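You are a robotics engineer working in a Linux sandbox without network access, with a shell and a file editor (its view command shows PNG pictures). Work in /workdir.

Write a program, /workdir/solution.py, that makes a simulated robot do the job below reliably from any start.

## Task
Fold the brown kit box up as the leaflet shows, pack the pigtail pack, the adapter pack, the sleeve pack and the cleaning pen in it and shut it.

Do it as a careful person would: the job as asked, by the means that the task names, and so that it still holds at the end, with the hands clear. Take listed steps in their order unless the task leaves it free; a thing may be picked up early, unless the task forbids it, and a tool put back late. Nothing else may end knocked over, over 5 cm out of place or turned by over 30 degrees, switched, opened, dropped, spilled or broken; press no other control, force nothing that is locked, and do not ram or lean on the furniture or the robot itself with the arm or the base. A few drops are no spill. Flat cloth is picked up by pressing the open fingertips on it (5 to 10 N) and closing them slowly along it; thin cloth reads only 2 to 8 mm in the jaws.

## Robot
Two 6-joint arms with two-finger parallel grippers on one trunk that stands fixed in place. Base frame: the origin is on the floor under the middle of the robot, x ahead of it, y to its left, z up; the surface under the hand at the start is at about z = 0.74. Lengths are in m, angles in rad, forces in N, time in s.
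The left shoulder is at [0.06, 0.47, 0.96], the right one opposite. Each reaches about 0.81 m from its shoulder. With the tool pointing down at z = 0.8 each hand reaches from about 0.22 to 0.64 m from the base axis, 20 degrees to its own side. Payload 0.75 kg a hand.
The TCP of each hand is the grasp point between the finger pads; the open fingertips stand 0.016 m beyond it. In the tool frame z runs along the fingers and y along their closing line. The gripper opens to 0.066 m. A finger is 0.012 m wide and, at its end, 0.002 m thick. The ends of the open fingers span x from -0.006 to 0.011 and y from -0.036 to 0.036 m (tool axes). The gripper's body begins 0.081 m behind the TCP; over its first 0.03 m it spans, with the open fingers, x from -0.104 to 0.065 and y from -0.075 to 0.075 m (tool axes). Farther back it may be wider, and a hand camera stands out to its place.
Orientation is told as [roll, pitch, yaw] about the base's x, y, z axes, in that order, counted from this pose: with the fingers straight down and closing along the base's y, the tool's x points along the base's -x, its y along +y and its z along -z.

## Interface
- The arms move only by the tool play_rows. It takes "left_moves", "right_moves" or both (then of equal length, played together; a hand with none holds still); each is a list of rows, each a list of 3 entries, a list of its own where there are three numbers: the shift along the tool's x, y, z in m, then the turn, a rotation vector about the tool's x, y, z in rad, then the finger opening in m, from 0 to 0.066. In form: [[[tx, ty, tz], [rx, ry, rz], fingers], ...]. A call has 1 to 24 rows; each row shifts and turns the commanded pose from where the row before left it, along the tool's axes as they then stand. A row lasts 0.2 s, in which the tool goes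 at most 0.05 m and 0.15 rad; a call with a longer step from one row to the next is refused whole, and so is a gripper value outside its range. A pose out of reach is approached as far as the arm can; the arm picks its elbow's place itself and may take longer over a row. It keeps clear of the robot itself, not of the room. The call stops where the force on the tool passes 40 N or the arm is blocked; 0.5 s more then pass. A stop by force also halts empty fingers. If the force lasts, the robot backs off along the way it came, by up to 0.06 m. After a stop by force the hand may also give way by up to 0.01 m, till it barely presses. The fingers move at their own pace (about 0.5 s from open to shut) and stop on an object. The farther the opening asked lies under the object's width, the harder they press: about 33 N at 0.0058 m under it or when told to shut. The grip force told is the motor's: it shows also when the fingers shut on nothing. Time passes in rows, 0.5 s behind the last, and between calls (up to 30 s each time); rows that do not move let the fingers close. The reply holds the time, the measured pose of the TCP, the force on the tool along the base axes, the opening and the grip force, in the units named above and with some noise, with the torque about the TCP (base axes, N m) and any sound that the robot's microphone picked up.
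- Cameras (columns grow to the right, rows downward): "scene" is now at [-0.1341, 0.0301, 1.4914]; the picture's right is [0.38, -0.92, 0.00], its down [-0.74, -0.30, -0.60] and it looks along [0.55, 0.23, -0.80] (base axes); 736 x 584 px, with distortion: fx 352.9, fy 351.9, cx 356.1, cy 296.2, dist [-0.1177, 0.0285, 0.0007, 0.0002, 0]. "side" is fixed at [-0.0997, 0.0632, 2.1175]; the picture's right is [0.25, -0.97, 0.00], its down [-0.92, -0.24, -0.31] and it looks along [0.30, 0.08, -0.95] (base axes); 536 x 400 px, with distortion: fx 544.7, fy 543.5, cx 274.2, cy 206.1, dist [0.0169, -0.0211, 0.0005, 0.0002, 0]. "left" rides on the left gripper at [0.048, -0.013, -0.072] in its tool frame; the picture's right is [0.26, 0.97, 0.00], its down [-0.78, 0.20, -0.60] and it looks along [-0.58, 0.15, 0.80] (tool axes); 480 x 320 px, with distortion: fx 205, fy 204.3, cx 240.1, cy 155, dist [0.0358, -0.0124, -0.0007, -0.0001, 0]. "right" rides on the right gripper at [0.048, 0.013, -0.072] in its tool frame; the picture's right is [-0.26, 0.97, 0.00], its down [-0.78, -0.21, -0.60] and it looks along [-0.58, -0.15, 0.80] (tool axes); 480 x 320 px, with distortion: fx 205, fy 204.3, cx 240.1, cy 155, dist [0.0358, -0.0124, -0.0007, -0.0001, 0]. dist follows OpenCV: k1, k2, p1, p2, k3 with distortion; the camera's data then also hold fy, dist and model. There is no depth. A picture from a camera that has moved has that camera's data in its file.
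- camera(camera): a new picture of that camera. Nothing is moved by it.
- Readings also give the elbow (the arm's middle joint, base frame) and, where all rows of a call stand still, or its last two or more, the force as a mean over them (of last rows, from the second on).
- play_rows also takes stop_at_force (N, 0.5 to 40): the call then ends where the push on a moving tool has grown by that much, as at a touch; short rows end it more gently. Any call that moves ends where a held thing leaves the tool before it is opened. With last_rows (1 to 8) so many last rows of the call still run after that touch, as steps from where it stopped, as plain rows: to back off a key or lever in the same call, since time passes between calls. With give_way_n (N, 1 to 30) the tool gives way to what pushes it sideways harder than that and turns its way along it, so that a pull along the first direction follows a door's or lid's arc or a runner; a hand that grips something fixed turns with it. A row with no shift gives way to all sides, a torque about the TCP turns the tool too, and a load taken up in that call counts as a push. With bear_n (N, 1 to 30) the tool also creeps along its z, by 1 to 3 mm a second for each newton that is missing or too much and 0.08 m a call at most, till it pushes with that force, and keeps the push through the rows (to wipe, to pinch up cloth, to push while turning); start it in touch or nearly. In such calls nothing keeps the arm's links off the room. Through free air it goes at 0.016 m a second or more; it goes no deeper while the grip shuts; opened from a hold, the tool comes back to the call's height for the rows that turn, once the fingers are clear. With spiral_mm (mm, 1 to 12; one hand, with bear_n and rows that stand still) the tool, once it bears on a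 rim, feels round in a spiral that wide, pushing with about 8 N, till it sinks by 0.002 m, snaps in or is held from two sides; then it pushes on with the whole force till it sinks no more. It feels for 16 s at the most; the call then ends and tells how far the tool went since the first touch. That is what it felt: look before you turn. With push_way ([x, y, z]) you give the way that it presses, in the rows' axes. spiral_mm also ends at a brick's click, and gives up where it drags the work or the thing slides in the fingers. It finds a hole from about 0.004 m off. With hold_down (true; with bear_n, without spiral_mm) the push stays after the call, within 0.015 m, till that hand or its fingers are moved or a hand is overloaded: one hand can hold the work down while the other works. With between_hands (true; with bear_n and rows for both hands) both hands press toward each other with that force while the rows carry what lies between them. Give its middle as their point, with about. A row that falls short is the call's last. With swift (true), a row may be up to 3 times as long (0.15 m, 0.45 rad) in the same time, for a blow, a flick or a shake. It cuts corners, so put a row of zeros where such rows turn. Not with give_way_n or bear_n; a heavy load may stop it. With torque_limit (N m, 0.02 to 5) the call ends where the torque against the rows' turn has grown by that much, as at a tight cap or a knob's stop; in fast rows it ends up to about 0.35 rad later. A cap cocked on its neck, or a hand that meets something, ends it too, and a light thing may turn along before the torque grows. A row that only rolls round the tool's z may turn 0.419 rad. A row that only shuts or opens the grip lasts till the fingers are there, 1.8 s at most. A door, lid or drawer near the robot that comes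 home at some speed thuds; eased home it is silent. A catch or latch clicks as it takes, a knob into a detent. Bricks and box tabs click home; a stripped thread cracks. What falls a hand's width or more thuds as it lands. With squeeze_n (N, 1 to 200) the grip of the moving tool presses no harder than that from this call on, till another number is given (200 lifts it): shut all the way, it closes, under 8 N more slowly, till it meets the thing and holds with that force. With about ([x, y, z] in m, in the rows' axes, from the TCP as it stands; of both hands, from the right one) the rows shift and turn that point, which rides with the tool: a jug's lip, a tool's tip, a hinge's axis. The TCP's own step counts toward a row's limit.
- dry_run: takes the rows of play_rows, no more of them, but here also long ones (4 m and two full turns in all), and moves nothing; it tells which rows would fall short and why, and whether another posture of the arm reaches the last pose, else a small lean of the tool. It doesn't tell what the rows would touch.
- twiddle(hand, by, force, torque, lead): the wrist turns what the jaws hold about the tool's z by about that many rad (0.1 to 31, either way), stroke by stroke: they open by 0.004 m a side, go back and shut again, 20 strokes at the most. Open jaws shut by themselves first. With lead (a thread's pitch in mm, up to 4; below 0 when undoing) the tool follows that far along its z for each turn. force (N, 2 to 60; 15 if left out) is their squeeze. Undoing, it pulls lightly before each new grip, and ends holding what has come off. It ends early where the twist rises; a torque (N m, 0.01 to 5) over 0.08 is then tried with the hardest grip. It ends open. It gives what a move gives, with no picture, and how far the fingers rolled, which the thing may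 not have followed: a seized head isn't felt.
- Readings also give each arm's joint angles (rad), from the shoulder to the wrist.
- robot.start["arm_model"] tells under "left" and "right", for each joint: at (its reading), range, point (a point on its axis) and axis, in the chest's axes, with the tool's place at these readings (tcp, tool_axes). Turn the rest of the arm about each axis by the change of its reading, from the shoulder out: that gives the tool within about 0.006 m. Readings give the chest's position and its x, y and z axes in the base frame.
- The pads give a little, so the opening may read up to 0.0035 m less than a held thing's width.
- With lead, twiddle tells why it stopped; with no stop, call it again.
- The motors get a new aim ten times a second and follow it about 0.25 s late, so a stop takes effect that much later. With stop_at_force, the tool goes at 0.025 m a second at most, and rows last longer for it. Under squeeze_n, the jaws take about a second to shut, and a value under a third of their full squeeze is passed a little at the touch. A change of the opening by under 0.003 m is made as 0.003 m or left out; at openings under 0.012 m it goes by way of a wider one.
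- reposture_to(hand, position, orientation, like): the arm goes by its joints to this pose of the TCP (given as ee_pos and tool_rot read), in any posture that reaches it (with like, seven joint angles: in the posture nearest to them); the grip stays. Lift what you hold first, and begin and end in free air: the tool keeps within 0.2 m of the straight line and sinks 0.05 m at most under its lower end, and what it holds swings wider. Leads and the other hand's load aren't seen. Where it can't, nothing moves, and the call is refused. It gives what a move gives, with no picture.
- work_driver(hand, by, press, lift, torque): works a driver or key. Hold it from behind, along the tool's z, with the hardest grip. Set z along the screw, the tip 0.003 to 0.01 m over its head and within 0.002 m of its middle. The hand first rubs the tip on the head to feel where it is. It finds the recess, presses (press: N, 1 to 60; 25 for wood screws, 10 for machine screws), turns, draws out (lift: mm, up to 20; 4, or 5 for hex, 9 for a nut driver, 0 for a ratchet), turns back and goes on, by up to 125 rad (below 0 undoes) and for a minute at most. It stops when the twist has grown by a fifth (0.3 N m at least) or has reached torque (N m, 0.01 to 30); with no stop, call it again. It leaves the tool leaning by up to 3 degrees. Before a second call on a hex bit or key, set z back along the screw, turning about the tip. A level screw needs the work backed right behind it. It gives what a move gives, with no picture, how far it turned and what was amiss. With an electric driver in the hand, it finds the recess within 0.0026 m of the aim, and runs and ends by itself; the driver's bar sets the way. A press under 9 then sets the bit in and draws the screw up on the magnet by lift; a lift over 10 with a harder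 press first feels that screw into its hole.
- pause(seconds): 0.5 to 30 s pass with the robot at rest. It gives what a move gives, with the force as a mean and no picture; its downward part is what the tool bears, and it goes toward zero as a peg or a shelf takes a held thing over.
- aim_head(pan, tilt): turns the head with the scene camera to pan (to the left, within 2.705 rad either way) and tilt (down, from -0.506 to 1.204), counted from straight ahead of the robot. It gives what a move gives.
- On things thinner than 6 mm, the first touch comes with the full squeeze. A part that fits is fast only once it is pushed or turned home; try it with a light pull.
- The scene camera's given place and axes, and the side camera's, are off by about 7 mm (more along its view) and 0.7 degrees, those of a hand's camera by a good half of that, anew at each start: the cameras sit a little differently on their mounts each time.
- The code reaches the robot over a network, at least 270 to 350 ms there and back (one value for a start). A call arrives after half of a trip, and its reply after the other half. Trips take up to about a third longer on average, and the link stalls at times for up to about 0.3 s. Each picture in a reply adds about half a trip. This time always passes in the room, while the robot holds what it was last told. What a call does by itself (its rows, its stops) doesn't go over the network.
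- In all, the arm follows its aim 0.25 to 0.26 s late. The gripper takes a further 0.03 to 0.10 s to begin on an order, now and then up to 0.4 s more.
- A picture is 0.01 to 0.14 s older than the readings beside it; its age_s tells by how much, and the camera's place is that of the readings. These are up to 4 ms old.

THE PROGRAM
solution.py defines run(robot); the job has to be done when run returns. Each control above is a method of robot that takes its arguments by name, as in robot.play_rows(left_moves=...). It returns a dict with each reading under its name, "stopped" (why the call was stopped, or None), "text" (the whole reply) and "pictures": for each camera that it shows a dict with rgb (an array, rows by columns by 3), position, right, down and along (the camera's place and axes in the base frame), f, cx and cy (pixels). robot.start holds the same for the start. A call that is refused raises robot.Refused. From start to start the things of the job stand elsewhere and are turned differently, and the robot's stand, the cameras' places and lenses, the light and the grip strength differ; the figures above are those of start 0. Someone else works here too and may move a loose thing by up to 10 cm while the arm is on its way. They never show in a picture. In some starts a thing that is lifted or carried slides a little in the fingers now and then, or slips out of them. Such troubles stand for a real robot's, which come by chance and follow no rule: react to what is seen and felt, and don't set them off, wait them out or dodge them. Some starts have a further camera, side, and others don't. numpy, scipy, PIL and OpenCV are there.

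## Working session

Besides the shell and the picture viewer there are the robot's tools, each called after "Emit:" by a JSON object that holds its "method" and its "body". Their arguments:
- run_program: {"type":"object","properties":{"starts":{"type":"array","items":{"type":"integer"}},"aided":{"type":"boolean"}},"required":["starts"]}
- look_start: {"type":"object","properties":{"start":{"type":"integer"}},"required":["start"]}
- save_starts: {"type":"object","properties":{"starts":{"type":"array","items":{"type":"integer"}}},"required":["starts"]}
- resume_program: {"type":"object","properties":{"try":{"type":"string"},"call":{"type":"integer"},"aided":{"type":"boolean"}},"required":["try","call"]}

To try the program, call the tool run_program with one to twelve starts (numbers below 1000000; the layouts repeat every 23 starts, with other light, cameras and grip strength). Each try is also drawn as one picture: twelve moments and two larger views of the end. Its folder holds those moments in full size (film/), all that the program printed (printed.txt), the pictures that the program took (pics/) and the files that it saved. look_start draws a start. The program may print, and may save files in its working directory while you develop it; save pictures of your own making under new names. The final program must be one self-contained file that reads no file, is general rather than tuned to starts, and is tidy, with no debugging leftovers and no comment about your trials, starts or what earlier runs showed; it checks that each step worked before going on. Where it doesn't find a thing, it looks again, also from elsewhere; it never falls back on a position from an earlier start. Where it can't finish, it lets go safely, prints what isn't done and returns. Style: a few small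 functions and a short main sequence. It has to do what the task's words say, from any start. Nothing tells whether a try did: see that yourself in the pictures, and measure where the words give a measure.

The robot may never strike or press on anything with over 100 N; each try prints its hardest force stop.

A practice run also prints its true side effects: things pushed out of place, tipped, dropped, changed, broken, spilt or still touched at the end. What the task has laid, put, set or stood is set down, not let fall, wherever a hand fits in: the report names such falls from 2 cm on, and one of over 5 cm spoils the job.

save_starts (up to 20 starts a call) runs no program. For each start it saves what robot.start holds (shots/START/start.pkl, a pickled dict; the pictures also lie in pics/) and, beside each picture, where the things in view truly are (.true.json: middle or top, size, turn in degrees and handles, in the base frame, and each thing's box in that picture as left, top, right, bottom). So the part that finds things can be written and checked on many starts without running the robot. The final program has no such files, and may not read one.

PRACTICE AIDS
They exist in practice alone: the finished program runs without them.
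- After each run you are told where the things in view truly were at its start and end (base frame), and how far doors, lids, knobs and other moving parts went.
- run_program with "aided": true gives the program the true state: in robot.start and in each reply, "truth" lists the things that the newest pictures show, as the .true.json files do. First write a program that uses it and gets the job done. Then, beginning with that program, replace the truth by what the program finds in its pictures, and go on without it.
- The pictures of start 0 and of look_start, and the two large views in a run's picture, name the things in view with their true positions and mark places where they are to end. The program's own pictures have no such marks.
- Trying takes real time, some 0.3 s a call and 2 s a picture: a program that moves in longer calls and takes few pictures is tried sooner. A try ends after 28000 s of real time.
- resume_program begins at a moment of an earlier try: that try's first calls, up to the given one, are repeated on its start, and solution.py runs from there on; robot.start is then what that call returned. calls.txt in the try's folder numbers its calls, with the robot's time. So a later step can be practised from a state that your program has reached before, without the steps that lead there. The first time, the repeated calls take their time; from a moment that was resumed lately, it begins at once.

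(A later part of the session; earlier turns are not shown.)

```bash
cd /workdir && cat src/30_view.py src/40_blank.py src/45_box.py src/50_survey.py
```

```text
# ---------------------------------------------------------------- pictures

def camera_pose(picture):
    axes = np.transpose([picture["right"], picture["down"], picture["along"]])
    return frame(turn(turn_of(axes)), picture["position"])


def sample(image, pixels, outside=0.0):
    return map_coordinates(image, [pixels[..., 1], pixels[..., 0]], order=1, cval=outside)


class View:
    """A picture, its camera's pose, how brown each pixel is and where the black robot hides the view."""

    def __init__(self, picture, pose, arm=None):
        self.rgb, self.pose, self.arm = picture["rgb"], pose, arm
        self.q = arm.q if arm else None
        self.focus = np.array([picture["f"], picture["fy"]])
        self.centre = np.array([picture["cx"], picture["cy"]])
        self.dist = np.array(picture["dist"], float)
        self.colour = cv2.GaussianBlur(self.rgb.astype(np.float32), (0, 0), 0.7)
        red, _, blue = self.colour.transpose(2, 0, 1)
        self.brown = (red - blue) / (red + blue + 12)
        self.red = np.ascontiguousarray(red)
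        light = self.colour.max(2)
        dark = ((light < 0.4 * np.percentile(light, 85)) & (self.brown < 0.2) | (light < 22)).astype(np.uint8)
        dark = cv2.morphologyEx(dark, cv2.MORPH_OPEN, np.ones((5, 5), np.uint8))
        self.hidden = cv2.dilate(dark, np.ones((5, 5), np.uint8)).astype(np.float32)

    def project(self, points, pose=None):
        pose = self.pose if pose is None else pose
        local = (points - pose[:3, 3]) @ pose[:3, :3]
        flat = local[..., :2] / np.maximum(local[..., 2:], 1e-3)
        r2 = np.minimum((flat ** 2).sum(-1, keepdims=True), 3)
        tangential = 2 * flat * (flat @ self.dist[[3, 2]])[..., None] + r2 * self.dist[[3, 2]]
        return (flat * (1 + self.dist[0] * r2 + self.dist[1] * r2 ** 2) + tangential) * self.focus + self.centre


def peak(response, offsets, least):
    """For each row of responses: whether it has a clear peak, and at which offset."""
    k = np.clip(response.argmax(1), 1, len(offsets) - 2)
    before, top, after = (response[np.arange(len(k)), k + i] for i in (-1, 0, 1))
    finer = np.clip((before - after) / np.minimum(2 * (before - 2 * top + after), -1e-6), -1, 1)
    clear = (top > least) & (np.minimum(before, after) > 0) & (top >= np.maximum(before, after))
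    return clear, offsets[k] + finer * (offsets[1] - offsets[0])


# ---------------------------------------------------------------- the flat blank

# Half of the blank's outline in mm: x across the box, y from the front wall to the lid, from the floor's middle.
OUTLINE = np.array([(0, -201.5), (34, -201.5), (34, -204.3), (68, -204.3), (68, -201.5), (87, -201.5), (89, -147),
                    (133, -147), (143, -127), (143, -88), (144.7, -88), (144.7, 88), (143, 88), (143, 127),
                    (133, 147), (93, 147), (88.5, 150), (98, 154), (108, 162), (118, 175), (130.5, 200),
                    (130.5, 295), (88, 308), (84, 316), (72, 362.5), (0, 362.5)]) / 1000
OUTLINE = np.vstack([OUTLINE, OUTLINE[-2:0:-1] * (-1, 1)])
FINGER_CORNERS = np.array([(0.006, -0.0335, TIP), (0.006, 0.0335, TIP)])


def along_outline(corners, gap=0.004):
    """Points on a polygon's sides, and the sides' outward normals."""
    points, normals = [], []
    for a, b in zip(corners, np.roll(corners, -1, 0)):
        way = unit(b - a)
        for s in np.arange(0.003, np.linalg.norm(b - a) - 0.0025, gap):
            points.append((*(a + s * way), 0))
            normals.append((way[1], -way[0], 0))
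    return np.array(points), np.array(normals)


RIM, RIM_OUT = along_outline(OUTLINE)
CUTS = np.array([(s * 0.093, t * y, CARD, 1, 0, 0) for s in (1, -1) for t in (1, -1) for y in np.arange(0.094, 0.142, 0.004)]
                + [(s * x, -0.0846, CARD, 0, 1, 0) for s in (1, -1) for x in np.arange(0.036, 0.066, 0.0025)])


def cross_lines(view, pose, points, normals):
    """Where edge points show, the unit normals of the edges there, and the pixels in a mm across them."""
    pixels = view.project(points, pose)
    way = unit(view.project(points + np.cross(Z, normals) / 1000, pose) - pixels)
    across = way[:, ::-1] * (1, -1)
    scale = ((view.project(points + normals / 1000, pose) - pixels) * across).sum(1)
    return pixels, across * np.sign(scale)[:, None], np.abs(scale)


def match_rim(view, pose, reach):
    """Points of the blank's rim, where they truly show, and their normals; pose is the camera's over the blank."""
    points = RIM + Z * 0.0025
    pixels, across, _ = cross_lines(view, pose, points, RIM_OUT)
    offsets = np.arange(-reach, reach + 0.1, 0.5)
    line, side = pixels[:, None] + offsets[:, None] * across[:, None], 1.5 * across[:, None]
    step = sample(view.brown, line - side) - sample(view.brown, line + side)
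    step[sample(view.hidden, line - side, 1) + sample(view.hidden, line + side, 1) > 0] = 0
    clear, offset = peak(step, offsets, 0.06)
    return np.c_[points, pixels + offset[:, None] * across, across][clear]


def match_cuts(view, pose, reach):
    """The same for the slits and slots, which show as dark lines."""
    pixels, across, scale = cross_lines(view, pose, CUTS[:, :3], CUTS[:, 3:])
    offsets = np.arange(-reach, reach + 0.1, 0.5)
    line = pixels[:, None] + offsets[:, None] * across[:, None]
    near, far = ((width[:, None] * across)[:, None] for width in (1.2 * scale, 2 * scale + 2))
    middle = sum(sample(view.red, line + k * near) for k in (-1, 0, 1)) / 3
    dip = 1 - middle / (np.minimum(sample(view.red, line - far), sample(view.red, line + far)) + 1)
    dip[sample(view.hidden, line - far, 1) + sample(view.hidden, line + far, 1) > 0] = 0
    clear, offset = peak(dip, offsets, 0.1)
    return np.c_[CUTS[:, :3], pixels + offset[:, None] * across, across][clear]


def misses(view, pose, matches):
    return ((view.project(matches[:, :3], pose) - matches[:, 3:5]) * matches[:, 5:]).sum(1)


def rim_score(view, pose):
    inner, outer = (view.project(RIM[::3] + k * RIM_OUT[::3], pose) for k in (-0.007, 0.007))
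    seen = sample(view.hidden, inner, 1) + sample(view.hidden, outer, 1) == 0
    return (np.clip(sample(view.brown, inner) - sample(view.brown, outer), -0.15, 0.15) * seen).sum()


def fit_camera(view, pose, reaches):
    """The camera's pose over the flat blank, how well each part of it is known, and the number of points that fit."""
    first = pose
    for reach in reaches:
        matches = np.vstack([match_rim(view, pose, reach), match_cuts(view, pose, reach)])
        done = between(first, pose)
        fit = least_squares(lambda x: np.r_[misses(view, pose @ nudge(x), matches), 20 * (x + done)], np.zeros(6),
                            loss="soft_l1" if reach > 5 else "cauchy", f_scale=max(reach / 6, 0.5))
        pose = pose @ nudge(fit.x)
    return pose, fit.jac.T @ fit.jac, int((np.abs(fit.fun[:-6]) < 1).sum())


def table_grid(cell):
    """Points on the table, x down the rows and y along the columns."""
    x, y = np.meshgrid(np.arange(-0.1, 0.8, cell), np.arange(-0.6, 0.8, cell), indexing="ij")
    return np.stack([x, y, np.full_like(x, TABLE)], -1)


def find_blank(view):
    """Search the table for the blank's outline."""
    cell, size = 0.004, 100
    grid = table_grid(cell)
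    pixels = view.project(grid)
    seen = sample(view.hidden, pixels, 1) == 0
    brown = sample(view.brown, pixels)
    brown = np.where(seen, np.clip((brown - np.median(brown[seen])) / 0.12, 0, 1) - 0.5, 0).astype(np.float32)
    best = (-np.inf, None)
    for yaw in np.radians(np.arange(-70, 71, 2)):
        shape = np.zeros((2 * size + 1,) * 2, np.float32)
        corners = OUTLINE @ turn(Z * yaw)[:2, :2].T / cell + size
        cv2.fillPoly(shape, [corners[:, ::-1].round().astype(np.int32)], 1)
        score = cv2.filter2D(brown, -1, 2 * shape - cv2.dilate(shape, np.ones((9, 9))), borderType=cv2.BORDER_CONSTANT)
        at = np.unravel_index(score.argmax(), score.shape)
        best = max(best, (score[at], on_table(*grid[at][:2], yaw)), key=lambda found: found[0])
    return best[1] if best[0] > 800 else None


def finger_corners(views):
    """The pixels of the open fingertips' corners: the fingers are what is dark in all of a hand's pictures."""
    light = np.max([view.rgb.mean(2) for view in views], 0).astype(np.float32)
    light = cv2.resize(light, None, fx=4, fy=4, interpolation=cv2.INTER_CUBIC)
    found = []
    for corner in FINGER_CORNERS:
        origin = (4 * views[0].project(corner, views[0].arm.mount)).astype(int) - 130
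        window = light[origin[1]:origin[1] + 260, origin[0]:origin[0] + 260]
        low, high = np.percentile(window, [2, 60])
        dark = cv2.morphologyEx((window < 0.6 * low + 0.4 * high).astype(np.uint8), cv2.MORPH_OPEN, np.ones((3, 3)))
        pixels = (np.argwhere(dark)[:, ::-1] + origin + 0.5) / 4 - 0.5
        found.append(pixels[np.argmax(pixels @ (-0.6 * np.sign(corner[1]), -0.8))])
    return np.array(found)


def calibrate(rig, head, views):
    """Fit the joints' offsets, the cameras' mounts and the blank's place to pictures of the blank."""
    tips = {arm: finger_corners([v for v in views if v.arm is arm]) for arm in rig.arms}
    first = {arm: next(v for v in views if v.arm is arm) for arm in rig.arms}
    spread = np.r_[[1] * 3, [0.012] * 3, 0.005, 0.005, 0.01, np.tile(np.r_[[0.05] * 6, [0.006] * 3, 0.002, 0.002, 0.005], 2)]

    def unpack(x):
        parts = {arm: (p[:6], arm.mount @ nudge(p[6:])) for arm, p in zip(rig.arms, x[9:].reshape(2, 12))}
        return rig.box @ frame(turn(Z * x[2]), (x[0], x[1], 0)), nudge(x[3:9]), parts

    def cameras(x):
        box, head_error, parts = unpack(x)
        poses = [head.pose @ head_error] + [v.arm.chain(v.q + parts[v.arm][0])[0] @ parts[v.arm][1] for v in views]
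        return [np.linalg.solve(box, pose) for pose in poses]

    def residuals(x):
        parts = unpack(x)[2]
        return np.concatenate([weight @ between(pose, camera) for (pose, weight), camera in zip(fits, cameras(x))]
                              + [2 * (first[a].project(FINGER_CORNERS, parts[a][1]) - tips[a]).ravel() for a in rig.arms]
                              + [x / spread])

    x = np.zeros(len(spread))
    turns = [nudge(np.radians([a, b, c, 0, 0, 0])) for a in np.arange(-9, 9.1, 1.5) for b in np.arange(-9, 9.1, 1.5) for c in range(-8, 9, 4)]
    for attempt in range(3):
        fits, counts = [], []
        for view, pose in zip([head] + views, cameras(x)):
            if attempt == 0 and view.arm:
                pose = max((pose @ t for t in turns), key=lambda p: rim_score(view, p))
            pose, information, count = fit_camera(view, pose, (12, 8, 5, 3, 2) if attempt < 2 else (5, 3, 2))
            play = np.repeat([0.005, 0.0015] if view.arm else [0.0005, 0.0005], 3)
            fits.append((pose, np.linalg.inv(np.linalg.cholesky(np.linalg.inv(information) + np.diag(play ** 2)))))
            counts.append(count)
        fit = least_squares(residuals, x, x_scale=np.minimum(spread, 0.02), loss="cauchy" if attempt else "soft_l1", f_scale=2.5, max_nfev=25)
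        x = fit.x
        debug("calibration", counts, "rms", np.sqrt(np.mean(fit.fun ** 2)).round(2), np.abs(fit.fun).max().round(1))
    rig.box, rig.head_error, parts = unpack(x)
    for arm, (offset, mount) in parts.items():
        arm.offset, arm.mount = offset, mount
    debug(x[3:9].round(4), x[9:].reshape(2, 12).round(4))
    return min(np.median([n for n, v in zip(counts[1:], views) if v.arm is arm]) for arm in rig.arms) > 80


# ---------------------------------------------------------------- the box as it is folded

def both(half):
    return half + [(-x, y) for x, y in half[::-1]]


def flat_panels():
    """Each panel's parent, a point of its hinge, the bearing in which it lies from there and its corners, in mm."""
    panels = {
        "floor": (None, (0, 0), 0, both([(91.5, -91.5), (91.5, 91.5)])),
        "front wall": ("floor", (0, -91.5), -90, both([(91.5, -144.5), (91.5, -91.5)])),
        "wall top": ("front wall", (0, -144.5), -90, both([(87, -151.4), (88, -144.5)])),
        "inner wall": ("wall top", (0, -151.4), -90, both([(87, -201.5), (87, -151.4)])),
        "back wall": ("floor", (0, 91.6), 90, both([(91.5, 91.5), (91.5, 144.5)])),
        "lid": ("back wall", (0, 144.5), 90, both([(87.3, 144.5), (87.3, 318.3)])),
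        "flap": ("lid", (0, 318.3), 90, both([(84, 318.3), (72, 362.5)]))}
    ear = np.array([(94.5, 88), (143, 88), (143, 127), (133, 147), (94.5, 147)])
    wing = np.array([(87.3, 150), (98, 154), (108, 162), (118, 175), (130.5, 200), (130.5, 295), (87.3, 308)])
    for name, s in (("near", -1), ("far", 1)):
        corners = np.array([(91.5, -88), (144.7, -88), (144.7, 88), (91.5, 88)])
        panels[name + " side"] = ("floor", (91.5 * s, 0), 90 - 90 * s, corners * (s, 1))
        panels[name + " front ear"] = (name + " side", (118 * s, -88.2), -90, ear * (s, -1))
        panels[name + " back ear"] = (name + " side", (118 * s, 88.2), 90, ear * (s, 1))
        panels[name + " wing"] = ("lid", (87.3 * s, 245), 90 - 90 * s, wing * (s, 1))
    return panels


def slab(corners):
    """A panel's corners on both faces, and pairs of points along its rims, each a small step apart."""
    rim = [(a + s * unit(b - a), a + (s + 1) * unit(b - a)) for a, b in zip(np.array(corners), np.roll(corners, -1, 0))
           for s in np.arange(3, np.linalg.norm(b - a) - 2.5, 4)]
    return [np.vstack([np.insert(np.array(points, float), 2, z, axis=-1) for z in (0, 3)]) / 1000 for points in (corners, rim)]


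PANELS = flat_panels()
SLABS = {name: slab(panel[3]) for name, panel in PANELS.items()}


def panel_poses(box, folds):
    """Where each panel is, given the folds' angles in degrees."""
    poses = {None: box}
    for name, (parent, point, bearing, _) in PANELS.items():
        poses[name] = poses[parent] @ hinge(heading(bearing - 90), np.r_[point, 1.5] / 1000, np.radians(folds.get(name, 0)))
    return poses


def draw_box(view, box, folds):
    """The pixels that the box covers."""
    mask, poses = np.zeros(view.brown.shape, np.uint8), panel_poses(box, folds)
    for name, (corners, _) in SLABS.items():
        cv2.fillConvexPoly(mask, cv2.convexHull((16 * view.project(place(poses[name], corners))).astype(np.int32)), 1, shift=4)
    return mask.astype(np.float32)


def match_outline(view, box, folds, reach):
    """For each panel, the points of it on the box's outline, where they truly show, and the outline's normals there."""
    mask, poses, offsets, matches = draw_box(view, box, folds), panel_poses(box, folds), np.arange(-reach, reach + 0.1, 0.5), {}
    for name, (corners, rim) in SLABS.items():
        pixels, ahead = view.project(place(poses[name], rim)).transpose(1, 0, 2)
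        across = unit(ahead - pixels)[:, ::-1] * (1, -1)
        hull = view.project(place(poses[name], corners))
        across *= np.sign(((pixels - hull.mean(0)) * across).sum(1, keepdims=True))
        outermost = ((hull - pixels[:, None]) * across[:, None]).sum(2).max(1) < 0.1
        free = outermost & (sample(mask, pixels + 2.5 * across, 1) + sample(mask, pixels + 5 * across, 1) == 0)
        line, side = pixels[:, None] + offsets[:, None] * across[:, None], 1.5 * across[:, None]
        step = sample(view.brown, line - side) - sample(view.brown, line + side)
        step[sample(view.hidden, line - side, 1) + sample(view.hidden, line + side, 1) > 0] = 0
        clear, offset = peak(step, offsets, 0.06)
        matches[name] = np.c_[rim[:, 0], pixels + offset[:, None] * across, across][free & clear]
    return matches


def fit_box(views, box, folds, loose, reaches=(10, 6, 3, 2)):
    """Fit the box's place and the loose folds to its outline; also tells how many points of the outline fit."""
    def unpack(x):
        return box @ frame(turn(Z * x[2]), (x[0], x[1], 0)), {**folds, **{n: folds.get(n, 0) + a for n, a in zip(loose, x[3:])}}

    def residuals(x):
        poses = panel_poses(*unpack(x))
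        return np.concatenate([misses(view, np.linalg.solve(poses[name], view.pose), found)
                               for view, match in zip(views, matches) for name, found in match.items() if len(found)] + [x / spread])

    spread = np.r_[0.02, 0.02, 0.1, [10] * len(loose)]
    x = np.zeros(len(spread))
    for reach in reaches:
        matches = [match_outline(view, *unpack(x), reach) for view in views]
        fit = least_squares(residuals, x, x_scale=spread, loss="soft_l1" if reach > 5 else "cauchy", f_scale=max(reach / 6, 0.5))
        x = fit.x
    return *unpack(x), int((np.abs(fit.fun[:-len(x)]) < 1).sum())


def locate(rig, *loose):
    """Look where the box is."""
    view = rig.look()
    rig.box, rig.folds, count = fit_box([view], rig.box, rig.folds, loose)
    debug("located", rig.box[:3, 3], np.degrees(turn_of(rig.box[:3, :3])[2]).round(1), {n: round(rig.folds[n]) for n in loose}, count)
    tell(rig, 'truth')


# ---------------------------------------------------------------- survey

def parked(arm):
    side = 1 if arm.name == "left" else -1
    return frame(tool(-30 * side), (0.26, 0.36 * side, 1.08))


def park(rig):
    for arm in rig.arms:
        arm.grip = OPEN
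    rig.move({arm: [parked(arm)] for arm in rig.arms})


def survey_poses(arm, box):
    """Tool poses from which a hand sees much of the blank."""
    x = np.clip(box[0, 3], 0.33, 0.38)
    if arm.name == "left":
        y = np.clip(box[1, 3], 0.1, 0.22)
        spots = [(-0.06, 0.1, 0.93, 0, 10, 180), (-0.07, -0.04, 0.87, 0, 0, 0), (0, 0.04, 0.85, -80, 0, 0),
                 (0.01, -0.02, 0.85, -100, 15, 180), (0, -0.03, 0.88, 20, 25, -90), (0.02, -0.06, 0.86, 75, 20, -60)]
    else:
        y = np.clip(box[1, 3], 0.0, 0.14)
        spots = [(-0.06, -0.12, 0.93, 20, 10, 120), (-0.07, -0.09, 0.87, 0, 15, 70), (0, -0.2, 0.86, 80, 5, 90),
                 (0, -0.14, 0.83, 100, 25, 70), (0.01, -0.1, 0.87, 40, 25, 110), (0.01, -0.08, 0.86, -60, 30, 65)]
    return [frame(tool(*spot[3:]), (x + spot[0], y + spot[1], spot[2])) for spot in spots]


def survey(rig):
    """Find the blank and calibrate both arms on it."""
    park(rig)
    rig.note(rig.robot.aim_head(pan=0.1, tilt=0.95))
    head = rig.look()
    rig.box = find_blank(head)
    if rig.box is None:
        raise Failed("the blank was not found")
    debug("blank", rig.box[:3, 3], np.degrees(turn_of(rig.box[:3, :3])[2]))
    views = []
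    for arm in rig.arms:
        for pose in survey_poses(arm, rig.box):
            rig.go(arm, pose, wait=1)
            views.append(rig.look(arm))
        rig.go(arm, frame(tool(), parked(arm)[:3, 3] * (1, 0.7, 0.95)), parked(arm))
    keep("survey", (head, views, rig.box, rig.arms))
    if not calibrate(rig, head, views):
        raise Failed("the arms could not be calibrated")
    debug("blank", rig.box[:3, 3], np.degrees(turn_of(rig.box[:3, :3])[2]))
```

```bash
cd /workdir && cat src/55_items.py src/58_room.py src/70_pack.py dev/e28.py dev/e27.py dev/e24.py dev/e12.py; cat mk.py dev/cp.sh dev/fake.py dev/sheet.py
```

```text
# ---------------------------------------------------------------- the leaflet

# The middles of its drawings in mm, to the right of the board's middle and up from its foot.
DRAWINGS = np.array([(-152, 219), (-53, 226), (47, 225), (149, 224), (-151, 144), (-51, 136), (45, 135), (145, 136),
                     (-153, 51), (-27, 50), (124, 43)])


def on_board(points):
    """Points of the slanting board in the frame of its foot, whose x runs backward."""
    return np.asarray(points) @ np.array([(0, -1, 0), (0.5, 0, 0.866)]) / 1000


def find_leaflet(view):
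    """The pose of the leaflet's foot, from the pattern of its drawings, or None."""
    pattern = on_board(DRAWINGS[:, None] + [(0, 0), (-50, 0), (50, 0), (0, 43), (0, -41)])
    brown = cv2.GaussianBlur(view.brown, (0, 0), 1.5)
    best, score = np.array([0.5, 0.3, 0]), 0
    for shift, turning, count in ((0.015, 0.06, 22), (0.004, 0.015, 5)):
        steps = np.arange(-count, count + 1)
        spots, yaws = best[:2] + shift * np.stack(np.meshgrid(steps, steps), -1).reshape(-1, 2), best[2] + turning * steps
        for yaw in yaws:
            pixels = view.project(place(on_table(0, 0, yaw), pattern) + np.insert(spots, 2, 0, 1)[:, None, None])
            found = sample(brown, pixels)
            rise = np.clip((found[..., :1] - found[..., 1:]) / 0.1, -1, 1)
            scores = ((rise.min(2) + rise.mean(2)) * (sample(view.hidden, pixels[:, :, 0], 1) == 0)).sum(1) / 2
            if scores.max() > score:
                best, score = np.r_[spots[scores.argmax()], yaw], scores.max()
    debug("leaflet", best.round(3), round(score, 1))
    return on_table(*best) if score > 3 else None


def clutter(rig, view):
    """The pixels that the box and the leaflet cover."""
    mask = draw_box(view, rig.box, rig.folds)
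    corners = [(x, y, z) for y in (-0.21, 0.21) for x, z in ((0, 0), (0.15, 0), (0.15, 0.26))]
    cv2.fillConvexPoly(mask, cv2.convexHull(np.clip(view.project(place(rig.leaflet, corners)), -9999, 9999).astype(np.int32)), 1)
    return cv2.dilate(mask, np.ones((5, 5)))


# ---------------------------------------------------------------- the things to pack

# Length, width and height in mm; of the pen, its blue body.
ITEMS = {"cleaning pen": (62, 18, 18), "adapter pack": (60, 42, 22), "pigtail pack": (75, 48, 20), "sleeve pack": (70, 34, 18)}
CELL = 0.002


class Plan:
    """A picture redrawn as from above at the height of the packs' tops, its colours counted from the table's."""

    def __init__(self, view, masked):
        self.grid, self.eye = table_grid(CELL) + 0.02 * Z, view.pose[:3, 3]
        pixels = view.project(self.grid)
        colour = np.dstack([sample(view.colour[..., k], pixels) for k in range(3)])
        seen = sample(masked, pixels, 1) == 0
        bare = colour[seen & (colour.min(2) > 45) & (np.linalg.norm(self.grid[..., :2] - (0.4, -0.1), axis=2) < 0.25)]
        table = np.median(bare, 0) if len(bare) else np.full(3, 128.0)
        grey = np.ptp(np.log((colour + 12) / (table + 12)), axis=2) < 0.2
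        robot = (grey & (colour.sum(2) < 0.55 * table.sum()) | (colour.max(2) < 25)).astype(np.uint8)
        seen &= cv2.dilate(cv2.morphologyEx(robot, cv2.MORPH_OPEN, np.ones((9, 9))), np.ones((3, 3))) == 0
        table = cv2.medianBlur(np.where((seen & grey)[..., None], colour, table).astype(np.uint8), 61)
        self.shade = np.log((colour + 12) / (table + 12.0)).transpose(2, 0, 1)
        red, green, blue = self.shade
        tints = (blue - np.maximum(red + 0.1, green), green - np.maximum(red, blue),
                 np.minimum(green - blue - 1.2 * (red - green), 3 * (red - green) + 0.1), np.minimum(self.shade.min(0), 0.2 - np.ptp(self.shade, axis=0)))
        self.tint = {name: np.clip(tint / 0.1 - 0.5, 0, 1) * seen for name, tint in zip(ITEMS, tints)}
        self.thing = np.max([*self.tint.values(), np.clip(self.shade.max(0) / 0.1 - 0.5, 0, 1) * seen], 0)
        self.bare, self.seen = (np.abs(self.shade).max(0) < 0.12) * seen, seen * 1.0

    def at(self, image, points):
        return sample(image, (points - self.grid[0, 0, :2])[..., ::-1] / CELL)

    def block(self, name, poses):
        """For an item at each x, y and yaw: points round its top, the same round its outline, and the normals there."""
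        length, width, height = np.divide(ITEMS[name], 1000)
        rim, out = along_outline(np.array([(-1, -1), (1, -1), (1, 1), (-1, 1)]) * (length / 2, width / 2), 0.007)
        axes = np.stack([np.cos(poses[:, 2:]), np.sin(poses[:, 2:])], -1)
        rim, out = (v[:, :1] * axes + v[:, 1:2] * axes[..., ::-1] * (-1, 1) for v in (rim, out))
        top, sink = poses[:, None, :2] + rim, (self.eye[:2] - poses[:, None, :2]) * height / (self.eye[2] - TABLE)
        return top, top + sink * ((sink * out).sum(2, keepdims=True) > 0), out

    def contrast(self, points, out):
        inner, outer = points - 0.0025 * out, points + 0.0025 * out
        step = np.max([np.abs(self.at(shade, inner) - self.at(shade, outer)) for shade in self.shade], 0)
        return np.where(self.at(self.seen, inner) * self.at(self.seen, outer) > 0.9, np.tanh(step / 0.3), 0.3).mean(1)

    def fit(self, name, point):
        """How well the item fits near a point, and its x, y and yaw there."""
        best = np.r_[point, 0]
        for shift, turning, count in ((0.004, np.pi / 15, 5), (0.0015, 0.06, 2), (0.0006, 0.02, 2)):
            shifts, turns = shift * np.arange(-count, count + 1), turning * np.arange(-1.5 * count, 1.5 * count + 1)
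            poses = best + np.stack(np.meshgrid(shifts, shifts, turns), -1).reshape(-1, 3)
            top, outline, out = self.block(name, poses)
            filled = self.at(self.thing + (1 - self.seen) / 2, np.hstack([top - 0.003 * out, top - 0.009 * out])).mean(1)
            around = self.at(self.bare + (1 - self.seen) / 2 - self.thing, outline + 0.008 * out).mean(1)
            scores = (self.contrast(top, out) + self.contrast(outline, out)) * (0.5 + filled) * (2 + around) / 9
            k = scores.argmax()
            best = poses[k]
        hue = self.at(self.tint[name], np.vstack([top[k] - 0.003 * out[k], top[k] - 0.009 * out[k], outline[k] - 0.003 * out[k]])).mean()
        return scores[k] * np.tanh(hue / (0.3 if name == "sleeve pack" else 0.06)), best

    def find(self, names):
        """The x, y and yaw of those of the named items that show."""
        found, free = {}, np.linalg.norm(self.grid[..., :2] - (0.42, -0.1), axis=2) < 0.36
        for name in names:
            lure = self.thing * np.tanh(cv2.GaussianBlur(self.tint[name], (0, 0), 10) / 0.03)
            heat = (cv2.GaussianBlur(lure, (0, 0), 7) - cv2.GaussianBlur(lure, (0, 0), 20)) * free
            peaks = np.argwhere((heat == cv2.dilate(heat, np.ones((15, 15)))) & (heat > 0.04))
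            fits = sorted((self.fit(name, self.grid[x, y, :2]) for x, y in sorted(peaks, key=lambda cell: -heat[tuple(cell)])[:6]), key=lambda fit: -fit[0])
            fits = [fit for fit in fits if all(np.linalg.norm(fit[1][:2] - other[:2]) > 0.025 for other in found.values())]
            self.fits = {**getattr(self, 'fits', {}), name: fits}
            if fits and fits[0][0] > 0.3:
                found[name] = fits[0][1]
                free &= np.linalg.norm(self.grid[..., :2] - found[name][:2], axis=2) > 0.035
        debug('items', {n[:3]: (round(f[0][0], 2), f[0][1].round(3)) for n, f in self.fits.items() if f})
        return found


# ---------------------------------------------------------------- room to work in

def off_leaflet(rig, points):
    """How far points are in front of the leaflet or beside it."""
    behind, aside, up = np.moveaxis(place(np.linalg.inv(rig.leaflet), points), -1, 0)
    return np.maximum(0.577 * up - behind, np.abs(aside) - 0.21)


def room(rig, arm, poses, grip=OPEN):
    """For tool poses, how far the arm is from the end of its reach and the hand from the robot's platform and the leaflet."""
    hand = np.array([(x, s * y, z) for s in (-1, 1) for x, y, z in (
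        (0, grip / 2 + 0.002, TIP), (0, grip / 2 + 0.031, -0.033), (0.03, grip / 2 + 0.037, -0.06), (-0.03, grip / 2 + 0.037, -0.06),
        (0, 0.08, -0.08), (0.065, 0.03, -0.08), (-0.104, 0.03, -0.08))])
    points = hand @ np.swapaxes(poses[..., :3, :3], -1, -2) + poses[..., None, :3, 3]
    platform = np.maximum(points[..., 0] - 0.168, points[..., 2] - 0.85)
    reach = 0.594 - np.linalg.norm(poses[..., :3, 3] - 0.2 * poses[..., :3, 2] - arm.points[1], axis=-1)
    return np.minimum(reach, np.minimum(platform, off_leaflet(rig, points) - 0.005).min(-1))


def off_item(name, pose, points):
    """How far points are from an item, seen from above."""
    length, width, _ = ITEMS[name]
    local = np.abs(place(np.linalg.inv(on_table(*pose)), points)[..., :2])
    return (local - (length / 2000 + 0.02 * (name == "cleaning pen"), width / 2000)).max(-1)


def off_items(rig, points, but=None):
    return np.min([np.ones(points.shape[:-1])] + [off_item(name, pose, points) for name, pose in rig.items.items() if name != but], 0)


# ---------------------------------------------------------------- packing

SLOTS = {"pigtail pack": (-36, -28), "adapter pack": (-38, 42), "sleeve pack": (40, -30), "cleaning pen": (10, 28)}


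def look_for(rig, arm=None, only=None):
    """Look where the loose items are, or one of them; tells which of them show."""
    view = rig.look(arm)
    found = Plan(view, clutter(rig, view)).find([name for name in ITEMS if name not in rig.packed])
    found = {name: pose for name, pose in found.items() if only in (None, name)}
    rig.items.update(found)
    return found


def find_items(rig):
    """Look for the loose items with the head, and with a hand for those that the head doesn't see."""
    park(rig)
    rig.items = {}
    look_for(rig)
    for x, y, spin in ((0.27, -0.15, 180), (0.27, -0.28, 150), (0.27, 0, -170), (0.45, -0.1, 0), (0.42, -0.25, 0)):
        if len(rig.items) + len(rig.packed) < len(ITEMS):
            rig.go(rig.right, frame(tool(spin, 15, spin + 180), (x, y, 0.96)), wait=1)
            look_for(rig, rig.right)


def plan_carry(rig, name, targets):
    """The best way to take an item to one of some poses: the arm, the opening, the grasp on the item and the pose at the end."""
    item, ways = on_table(*rig.items[name]), []
    for arm, target, spin, lean, tilt, along, gap in product(rig.arms, targets, (0, 180), (20, -20, 0, 27, -27), (0, 9, -9), (0, 0.015, -0.015), (0.02, 0.01)):
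        grip = min(ITEMS[name][1] / 1000 + gap, OPEN)
        grasp = tip_at((along, 0, 0.006), tool(spin, lean))
        tilted = hinge(X, Z * 0.006, np.radians(tilt)) @ grasp
        fingers = place(item, [(along + x, s * (grip / 2 + 0.01), 0) for s in (-1, 1) for x in (-0.008, 0.008)])
        margin = min(room(rig, arm, np.array([item @ tilted, target @ grasp]), grip).min(), off_items(rig, fingers, name).min() + 0.006)
        if margin > 0:
            cost = abs(between(item, target)[2]) / 1000 - min(margin, 0.01) + abs(tilt) / 3000 + abs(along) / 5 + abs(lean) / 30000 - gap / 5 + 0.002 * (arm is rig.left)
            ways.append((cost, arm, grip, tilted, target @ grasp))
    for _, arm, grip, grasp, end in sorted(ways, key=lambda way: way[0]):
        postures = [arm.posture(pose) for pose in (item @ grasp, end)]
        if all(q is not None and abs(q[5]) < 2.7 for q in postures):
            return arm, grip, grasp, end
    return None


def backed(pose, distance):
    return pose @ frame(position=-distance * Z)


def holds(arm, name):
    return -0.006 < arm.width - ITEMS[name][1] / 1000 < 0.004


def release(rig, arm, grip):
    arm.grip = min(grip, OPEN)
    rig.move({arm: [arm.goal]}, wait=2, squeeze_n=200)
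    rig.go(arm, backed(arm.goal, 0.025), raised(backed(arm.goal, 0.025), 90), step=0.02)


def pick(rig, name, targets):
    """Grip an item after a close look; gives the arm and the pose in which it sets the item on a target, or None."""
    for _ in range(3):
        way, before = plan_carry(rig, name, targets), rig.items[name]
        if way is None:
            return None
        arm, grip, grasp, end = way
        aside(rig, other(rig, arm))
        hop(rig, arm, backed(on_table(*before) @ grasp, 0.075), grip, 110)
        if not look_for(rig, arm, name):
            return None
        moved = between(on_table(*before), on_table(*rig.items[name]))
        rig.items[name][2] = before[2] + (moved[2] + np.pi / 2) % np.pi - np.pi / 2
        if np.linalg.norm(moved[3:]) < 0.015 and abs(rig.items[name][2] - before[2]) < 0.25:
            start = on_table(*rig.items[name]) @ grasp
            if rig.move({arm: [backed(start, 0.03), start]}, 0.015, wait=1):
                snap(rig, 'at item', arm, on_table(*rig.items[name]))
                arm.grip = 0
                rig.move({arm: [start]}, wait=5, squeeze_n=12)
                snap(rig, 'gripped', arm, on_table(*rig.items[name]))
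                if holds(arm, name):
                    return arm, end
            return release(rig, arm, grip)


def carry(rig, name, targets):
    """Pick an item up and set it down at one of some poses. Tells whether it got there."""
    picked = pick(rig, name, targets)
    if picked is None:
        return False
    (arm, end), start = picked, picked[0].goal
    done = rig.move({arm: [raised(start, 85), raised(end, 85)]}, 0.025) and holds(arm, name)
    if not done and holds(arm, name):
        rig.move({arm: [raised(start, 85), raised(start, 25), start]}, 0.012, wait=1)
    done = done and rig.move({arm: [raised(end, 25), end]}, 0.012, wait=1) and holds(arm, name)
    snap(rig, 'put', arm)
    release(rig, arm, ITEMS[name][1] / 1000 + 0.008)
    return done


def slots(rig, name):
    return [rig.box @ frame(turn(Z * yaw), np.r_[SLOTS[name], 3] / 1000) for yaw in (np.pi / 2, -np.pi / 2)]
MUTE=('LBe','RBe','LFe','RFe','Ls','Rs','FW','WT','IW')
def trial(rig,L,R):
    rig.folds.update({'near back ear':92,'far back ear':92})
    rig.packed=set(); rig.leaflet=find_leaflet(rig.look()); find_items(rig)
    drag_hold(rig,.35,.055); let_go(rig,L); aside(rig,L); locate(rig)
    for _ in range(8):
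        if not rig.items: break
        name=max(rig.items,key=lambda n:rig.items[n][1])
        ok=carry(rig,name,slots(rig,name)); debug(name,ok); locate(rig)
        if ok: rig.packed.add(name); del rig.items[name]
        else: find_items(rig)
    park(rig); things(rig); locate(rig)
    save_rig(rig,'packed')
MUTE=('LBe','RBe')
def trial(rig,L,R):
    rig.folds.update({'near side':89,'far side':89,'near front ear':90,'far front ear':90,'front wall':90,'wall top':85,'inner wall':95})
    locate(rig)
    rot=tool(90,10,-90)
    hop(rig,L,spot(rig.box,(0,-85,66),rot),0,100); snap(rig,'over',L)
    for f in (6,12,18,25):
        press(rig,L,spot(rig.box,(0,-85,57),rot),f); snap(rig,str(f),L); extra(rig)
    work(rig,L,[L.goal,spot(rig.box,(0,-85,70),rot)],4); snap(rig,'off',L); extra(rig)
    park(rig); locate(rig)
    save_rig(rig,'tray')
def trial(rig,L,R):
    global MUTE
    for sy in (1,-1):
        for sx in (-1,1):
            fold_ear(rig,L,sx,sy,170 if sy>0 else 122)
    MUTE=('LBe','RBe')
    let_go(rig,R); aside(rig,R)
    save_rig(rig,'ears')
    crease_apex(rig)
    drag_hold(rig,.36,.115); locate(rig)
    save_rig(rig,'near')
    roll_front(rig,R)
    aside(rig,R); let_go(rig,L); aside(rig,L);snap(rig,'end',R)
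    save_rig(rig,'rolled')
def aside(rig,arm): rig.go(arm,raised(arm.goal,85),parked(arm))
def shift(rig,x,y,*loose):
    for _ in range(3):
        if np.hypot(rig.box[0,3]-x,rig.box[1,3]-y)<.005: return
        slide(rig,{rig.left:((0,0),tool())},frame(rig.box[:3,:3],(x,y,TABLE)))
        aside(rig,rig.left); locate(rig,*loose)
def trial(rig,L,R):
    locate(rig)
    fold_up(rig,L,'far side',53.2,132,90,20)
    aside(rig,L); let_go(rig,R); aside(rig,R); locate(rig,'far side')
    shift(rig,.398,.195,'far side')
    hold(rig,R,0,-72,20); locate(rig,'far side')
    fold_up(rig,L,'near side',53.2,132,90,-20)
    aside(rig,L); let_go(rig,R); aside(rig,R); locate(rig,'far side','near side')
    shift(rig,.36,.195,'far side','near side')
    hold(rig,R,0,-178,14)
    locate(rig,'near side','far side')
    save_rig(rig,'sides')
    for sy in (-1,1):
        for sx in (-1,1):
            fold_ear(rig,L,sx,sy)
    aside(rig,L); let_go(rig,R); aside(rig,R); locate(rig,'near side','far side')
    save_rig(rig,'ears')
#!/usr/bin/env python3
"""mk.py experiment.py [rig.pkl]: build solution.py from src/ and an experiment"""
import sys,glob,base64,zlib,pickle
s=''.join(open(f).read() for f in sorted(glob.glob('/workdir/src/[0-8]*.py')))
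if len(sys.argv)>2:
    d=pickle.load(open(sys.argv[2],'rb')); d['rest']['heard']=''; d['rest']['reply']['pictures']={}
    s+='\nBLOB=%r\n'%base64.b64encode(zlib.compress(pickle.dumps(d))).decode()
open('/workdir/dev/core.py','w').write(s)
s+=(open('/workdir/dev/h.py').read() if 'dev/' in sys.argv[1] else '')+open(sys.argv[1]).read()
open('/workdir/solution.py','w').write(s); compile(s,'s','exec')
#!/bin/bash
# cp.sh name : copy the newest run's rig and tell the call to resume at
d=$(ls -d /workdir/runs/* | tail -1); cp $d/$1.pkl /workdir/dev/$1${d##*start}.pkl
t=$(grep "saved $1 at" $d/printed.txt | awk '{print $5}'); echo $d; grep " $t s" $d/calls.txt
#!/usr/bin/env python3
"""run solution.py without a robot: only plans, and tells the closest approach to joint limits, the other hand and the platform"""
import sys,os,numpy as np
os.makedirs('/tmp/fake',exist_ok=True); os.chdir('/tmp/fake')
G={'__name__':'s'}; exec(compile(open('/workdir/solution.py').read(),'solution.py','exec'),G)
rows=[0]
def balls(arm,q,g):
    pose,axes,pts=arm.chain(q+arm.offset); h=g*500; s=1 if arm.name=='right' else -1
    B=[(0,k*(h+y),z,r) for k in(-1,1) for y,z,r in((2,14,3),(6,-2,7),(10,-18,11),(15,-36,16),(18,-58,20))]
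    B+=[(x,y,-97,17) for y in(-60,-30,0,30,60) for x in(-12,12)]+[(-83,y,z,20) for y in(-5,5) for z in(-98,-108)]+[(-50,0,-110,15),(53,13*s,-78,14),(35,13*s,-95,10)]+[(0,0,z,34) for z in(-130,-165,-200)]
    B=np.array(B)/1000; P=G['place'](pose,B[:,:3]); w=G['place'](pose,(0,0,-.2))
    F=np.array([w+(pts[2]-w)*t for t in np.linspace(0,1,8)])
    return np.vstack([P,F]),np.r_[B[:,3],[.035]*8]
def where():
    f=sys._getframe(2); o=[]
    while f.f_code.co_name not in('run','<module>'): o.append('%s:%d'%(f.f_code.co_name,f.f_lineno)); f=f.f_back
    return '<'.join(o)
def move(self,paths,step=0.035,wait=0,**o):
    plans={a:a.plan(m,step) for a,m in paths.items()}; n=max(map(len,plans.values())); worst=gap=plat=leaf=9
    for k in range(n):
        for arm,plan in plans.items():
            arm.sq=o.get("squeeze_n",getattr(arm,"sq",200)); q,p,g=plan[min(k,len(plan)-1)]
            arm.row(q,p,g); c=arm.solve(arm.command,q)
            worst=min(worst,-1 if c is None else (np.ptp(arm.limits,axis=1)/2-np.abs(c-arm.limits.mean(1))).min())
            arm.q=arm.aim; arm.width=.056 if arm.grip==0 and getattr(arm,"sq",200)<100 else arm.grip
        (A,ra),(B,rb)=S=[balls(a,a.aim,a.width) for a in self.arms]
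        gap=min(gap,(np.linalg.norm(A[:,None]-B,axis=2)-ra[:,None]-rb).min())
        for P,r in S:
            plat=min(plat,(np.hypot(np.maximum(P[:,0]-.16,0),np.maximum(P[:,2]-.83,0))-r).min())
            if getattr(self,'leaflet',None) is not None: leaf=min(leaf,(G['off_leaflet'](self,P)*.866-r).min())
    for tag,v,lim in(('LIMIT',worst,.005),('GAP',gap,.02),('PLATFORM',plat,.008),('LEAFLET',leaf,.008)):
        if v<lim: print(tag,round(v,3),[a.name for a in plans],where())
    rows[0]+=n+wait+4; self.reply=dict(self.reply,stopped=None)
    return True
G['Rig'].move=move; G['Rig'].settle=lambda *a:None
class Robot:
    def __getattr__(s,n): return lambda **k:{}
for n in ('tell','locate','save_rig','say','snap','ang','things')+tuple(sys.argv[1:]): G[n]=lambda *a,**k:None
G['debug']=lambda *a:print(*a) if a[0]=='FAILED' else None
G['run'](Robot()); print('ok, about %d s'%(rows[0]*.2))
import sys,glob,cv2
from u import grid
run=glob.glob('/workdir/runs/%s*'%sys.argv[1])[0]
ims=[]
for a in sys.argv[3:]:
    n,*crop=a.split(':')
    f=glob.glob(f'{run}/pics/{n}*.png') or glob.glob(f'{run}/film/{n}*.png'); im=cv2.imread(f[0])
    if crop:
        x,y,w,h=map(int,crop[0].split(',')); im=cv2.resize(im[y:y+h,x:x+w],(480,int(480*h/w)),interpolation=cv2.INTER_CUBIC)
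    ims.append(im)
cv2.imwrite('/workdir/dev/a.png',grid(ims,int(sys.argv[2])))
```

Emit:
{"method": "resume_program", "body": {"try": "063_start7", "call": 368, "aided": true}}

```text
start 7: the program ran to its end; ended at 844 s after 127 calls; force stops 0; side effects: kit box lid is still touched; picture: runs/068_start7/film.png
truly, at the start (base frame, m): brown kit box middle [0.398, 0.134, 0.741], turned 4.0 degrees; pigtail pack middle [0.546, -0.128, 0.75], turned 83.0 degrees; brown kit box inside top [0.398, 0.136, 0.743], turned 4.0 degrees; adapter pack middle [0.391, -0.226, 0.751], turned 18.0 degrees; sleeve pack middle [0.463, -0.126, 0.749], turned 102.0 degrees; cleaning pen middle [0.318, -0.105, 0.749], turned -67.0 degrees; brown kit box left side middle [0.28, 0.125, 0.741], turned to 0.0 degrees (shut 90.0, open 0.0); brown kit box inner wall middle [0.411, -0.043, 0.741], turned to -0.0 degrees (shut 90.0, open 0.0); brown kit box left back ear middle [0.271, 0.242, 0.741], turned to 0.0 degrees (shut 90.0, open 0.0); brown kit box back wall middle [0.389, 0.252, 0.741], turned to -0.0 degrees (shut 90.0, open 0.0); brown kit box left front ear middle [0.289, 0.008, 0.741], turned to -0.0 degrees (shut 90.0, open 0.0); brown kit box wall top middle [0.409, -0.013, 0.741], turned to -0.0 degrees (shut 90.0, open 0.0); brown kit box front wall middle [0.407, 0.016, 0.741], turned to -0.0 degrees (shut 90.0, open 0.0); brown kit box right side middle [0.515, 0.143, 0.741], turned to 0.0 degrees (shut 90.0, open 0.0); brown kit box right back ear middle [0.506, 0.261, 0.741], turned to 0.0 degrees (shut 90.0, open 0.0); brown kit box left lid wing middle [0.272, 0.36, 0.741], turned to 0.0 degrees (shut 90.0, open 0.0)
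truly, at the end (base frame, m): brown kit box middle [0.363, -0.104, 0.741], turned 5.0 degrees; pigtail pack middle [0.32, -0.132, 0.753], turned 91.0 degrees; brown kit box inside top [0.363, -0.102, 0.743], turned 5.0 degrees; adapter pack middle [0.32, -0.065, 0.754], turned 91.0 degrees; sleeve pack middle [0.402, -0.128, 0.752], turned 93.0 degrees; cleaning pen middle [0.367, -0.08, 0.752], turned -87.0 degrees; brown kit box lid middle [0.344, 0.127, 0.741], turned to 0.0 degrees (shut 90.0, open 0.0); brown kit box back wall middle [0.353, 0.014, 0.741], turned to -0.0 degrees (shut 90.0, open 0.0); brown kit box right back ear middle [0.418, -0.012, 0.768], turned to 91.7 degrees (shut 90.0, open 0.0); brown kit box right lid wing middle [0.442, 0.138, 0.758], turned to 54.3 degrees (shut 90.0, open 0.0); brown kit box left lid wing middle [0.26, 0.123, 0.762], turned to 98.8 degrees (shut 90.0, open 0.0); brown kit box left back ear middle [0.294, -0.022, 0.768], turned to 92.0 degrees (shut 90.0, open 0.0); brown kit box lid flap middle [0.336, 0.226, 0.759], turned to 52.9 degrees (shut 90.0, open 0.0); brown kit box right side middle [0.454, -0.096, 0.768], turned to 89.6 degrees (shut 90.0, open 0.0); brown kit box left side middle [0.272, -0.111, 0.768], turned to 89.6 degrees (shut 90.0, open 0.0); brown kit box inner wall middle [0.37, -0.188, 0.768], turned to 85.9 degrees (shut 90.0, open 0.0)
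truly, parts that move: brown kit box left side turns from 90 (shut) to 0 (open) degrees: 0 at the start, 0 to 89.6 on the way, 89.6 at the end; brown kit box inner wall turns from 90 (shut) to 0 (open) degrees: -0 at the start, -0 to 85.9 on the way, 85.9 at the end; brown kit box left back ear turns from 90 (shut) to 0 (open) degrees: 0 at the start, 0 to 92 on the way, 92 at the end; brown kit box back wall turns from 90 (shut) to 0 (open) degrees: -0 at the start, -0 to -0 on the way, -0 at the end; brown kit box left front ear turns from 90 (shut) to 0 (open) degrees: -0 at the start, -0 to -0 on the way, -0 at the end; brown kit box wall top turns from 90 (shut) to 0 (open) degrees: -0 at the start, -0 to 93.4 on the way, 93.3 at the end; brown kit box front wall turns from 90 (shut) to 0 (open) degrees: -0 at the start, -0 to -0 on the way, -0 at the end; brown kit box right side turns from 90 (shut) to 0 (open) degrees: 0 at the start, 0 to 89.6 on the way, 89.6 at the end
2. -2.] w65.8 
located [ 0.3502 -0.1073  0.74  ] -2.5 {} 64
  734 truth box [0.355, -0.113, 0.742] yaw 0.0 tilt 0 | Lw=99 LBe=92 Ls=90 Rs=90 IW=86 WT=93 
located [ 0.3642 -0.1135  0.74  ] 0.4 {} 141
  734 truth box [0.355, -0.113, 0.742] yaw 0.0 tilt 0 | Lw=99 LBe=92 Ls=90 Rs=90 IW=86 WT=93 
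 748 seated box [0.357, -0.111, 0.742] yaw 1.0 | Lw=99 [41.   0.2  1.1] [-14.1  -0.4   6.8] F [ 9. -0.  6.] w55.4 
 752 lifted box [0.356, -0.107, 0.742] yaw 2.0 | Lw=99 Rw=4 [ -8.8 -21.6  18.2] [-47.2 -19.4  24.3] F [ 9. -8. -5.] w39.0 
 756 set box [0.356, -0.107, 0.742] yaw 2.0 | Rw=4 Lw=99 [50.1 -2.8 16.1] [-15.6  -2.9  23. ] F [-8.  7.  0.] w66.0 
 762 seated box [0.356, -0.107, 0.742] yaw 2.0 | Rw=4 Lw=99 [34.7 -3.1  0.9] [-19.2  -3.3   6.5] F [17. -9. -0.] w54.1 
 767 lifted box [0.358, -0.104, 0.742] yaw 4.0 | Rw=78 Lw=99 [ 5.6 -0.9 37.1] [-34.8  -1.   42. ] F [11. -3. -2.] w40.6 
 771 set box [0.358, -0.104, 0.742] yaw 4.0 | Rw=39 Lw=99 [50.8 -3.5 29.6] [-14.8  -3.3  36.7] F [-9.  7.  1.] w66.0 
 780 folded box [0.359, -0.103, 0.742] yaw 4.0 | Lw=99 Rw=86 [-13.7   4.5   6.6] [-79.3   2.8  13.1] F [13. -2.  6.] w66.0 
 792 far wing box [0.364, -0.1, 0.741] yaw 5.0 | Lw=99 Rw=54 [-120.3  443.   320.1] [-86.6 499.8 319.6] F [ 3. -3.  1.] w66.0 
located [ 0.3717 -0.0921  0.74  ] 4.8 {} 91
  798 truth box [0.364, -0.101, 0.741] yaw 5.0 tilt 0 | RBe=92 Rw=54 Lw=99 LBe=92 Rs=90 Ls=90 IW=86 
 808 seated box [0.364, -0.101, 0.741] yaw 5.0 | Rw=54 Lw=99 [-20.8   0.2   7.2] [38.6  0.9  0.8] F [15.  7. 23.] w59.8 
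 812 lifted box [0.363, -0.103, 0.742] yaw 5.0 | Fl=26 Rw=54 Lw=99 [-30.2  -0.5  26.8] [29.7 -0.7 20. ] F [13.  0. -4.] w60.3 
 816 set box [0.363, -0.104, 0.741] yaw 5.0 | Fl=8 Rw=54 Lw=99 [-17.1   1.9  22.8] [48.5  2.2 15.7] F [-5. -5. -4.] w66.0 
 822 seated box [0.363, -0.104, 0.741] yaw 5.0 | Fl=8 Rw=54 Lw=99 [-14.3   0.1   7.5] [49.   1.9  0.8] F [10.  2. 27.] w63.7 
 827 lifted box [0.363, -0.104, 0.741] yaw 5.0 | Fl=85 Rw=54 Lw=99 [-32.9   2.7  42.7] [-1.1  2.  38.5] F [ 2. -0. -6.] w32.0 
 831 set box [0.363, -0.104, 0.741] yaw 5.0 | Fl=42 Rw=54 Lw=99 [-17.2   1.9  35.2] [48.2  2.  28.4] F [-6. -5. -4.] w65.8 
 836 folded box [0.363, -0.104, 0.741] yaw 5.0 | Fl=100 Rw=54 Lw=99 [-61.5   2.1  77.6] [-14.7   2.6  31. ] F [4. 0. 4.] w66.0 
located [ 0.3718 -0.0947  0.74  ] 5.1 {'flap': 70, 'far wing': 61, 'near wing': 92} 148
  842 truth box [0.363, -0.104, 0.741] yaw 5.0 tilt 0 | RBe=92 Rw=54 Lw=99 LBe=92 Fl=53 Rs=90 Ls=90 IW=86 
saved wings at time 842.5
```

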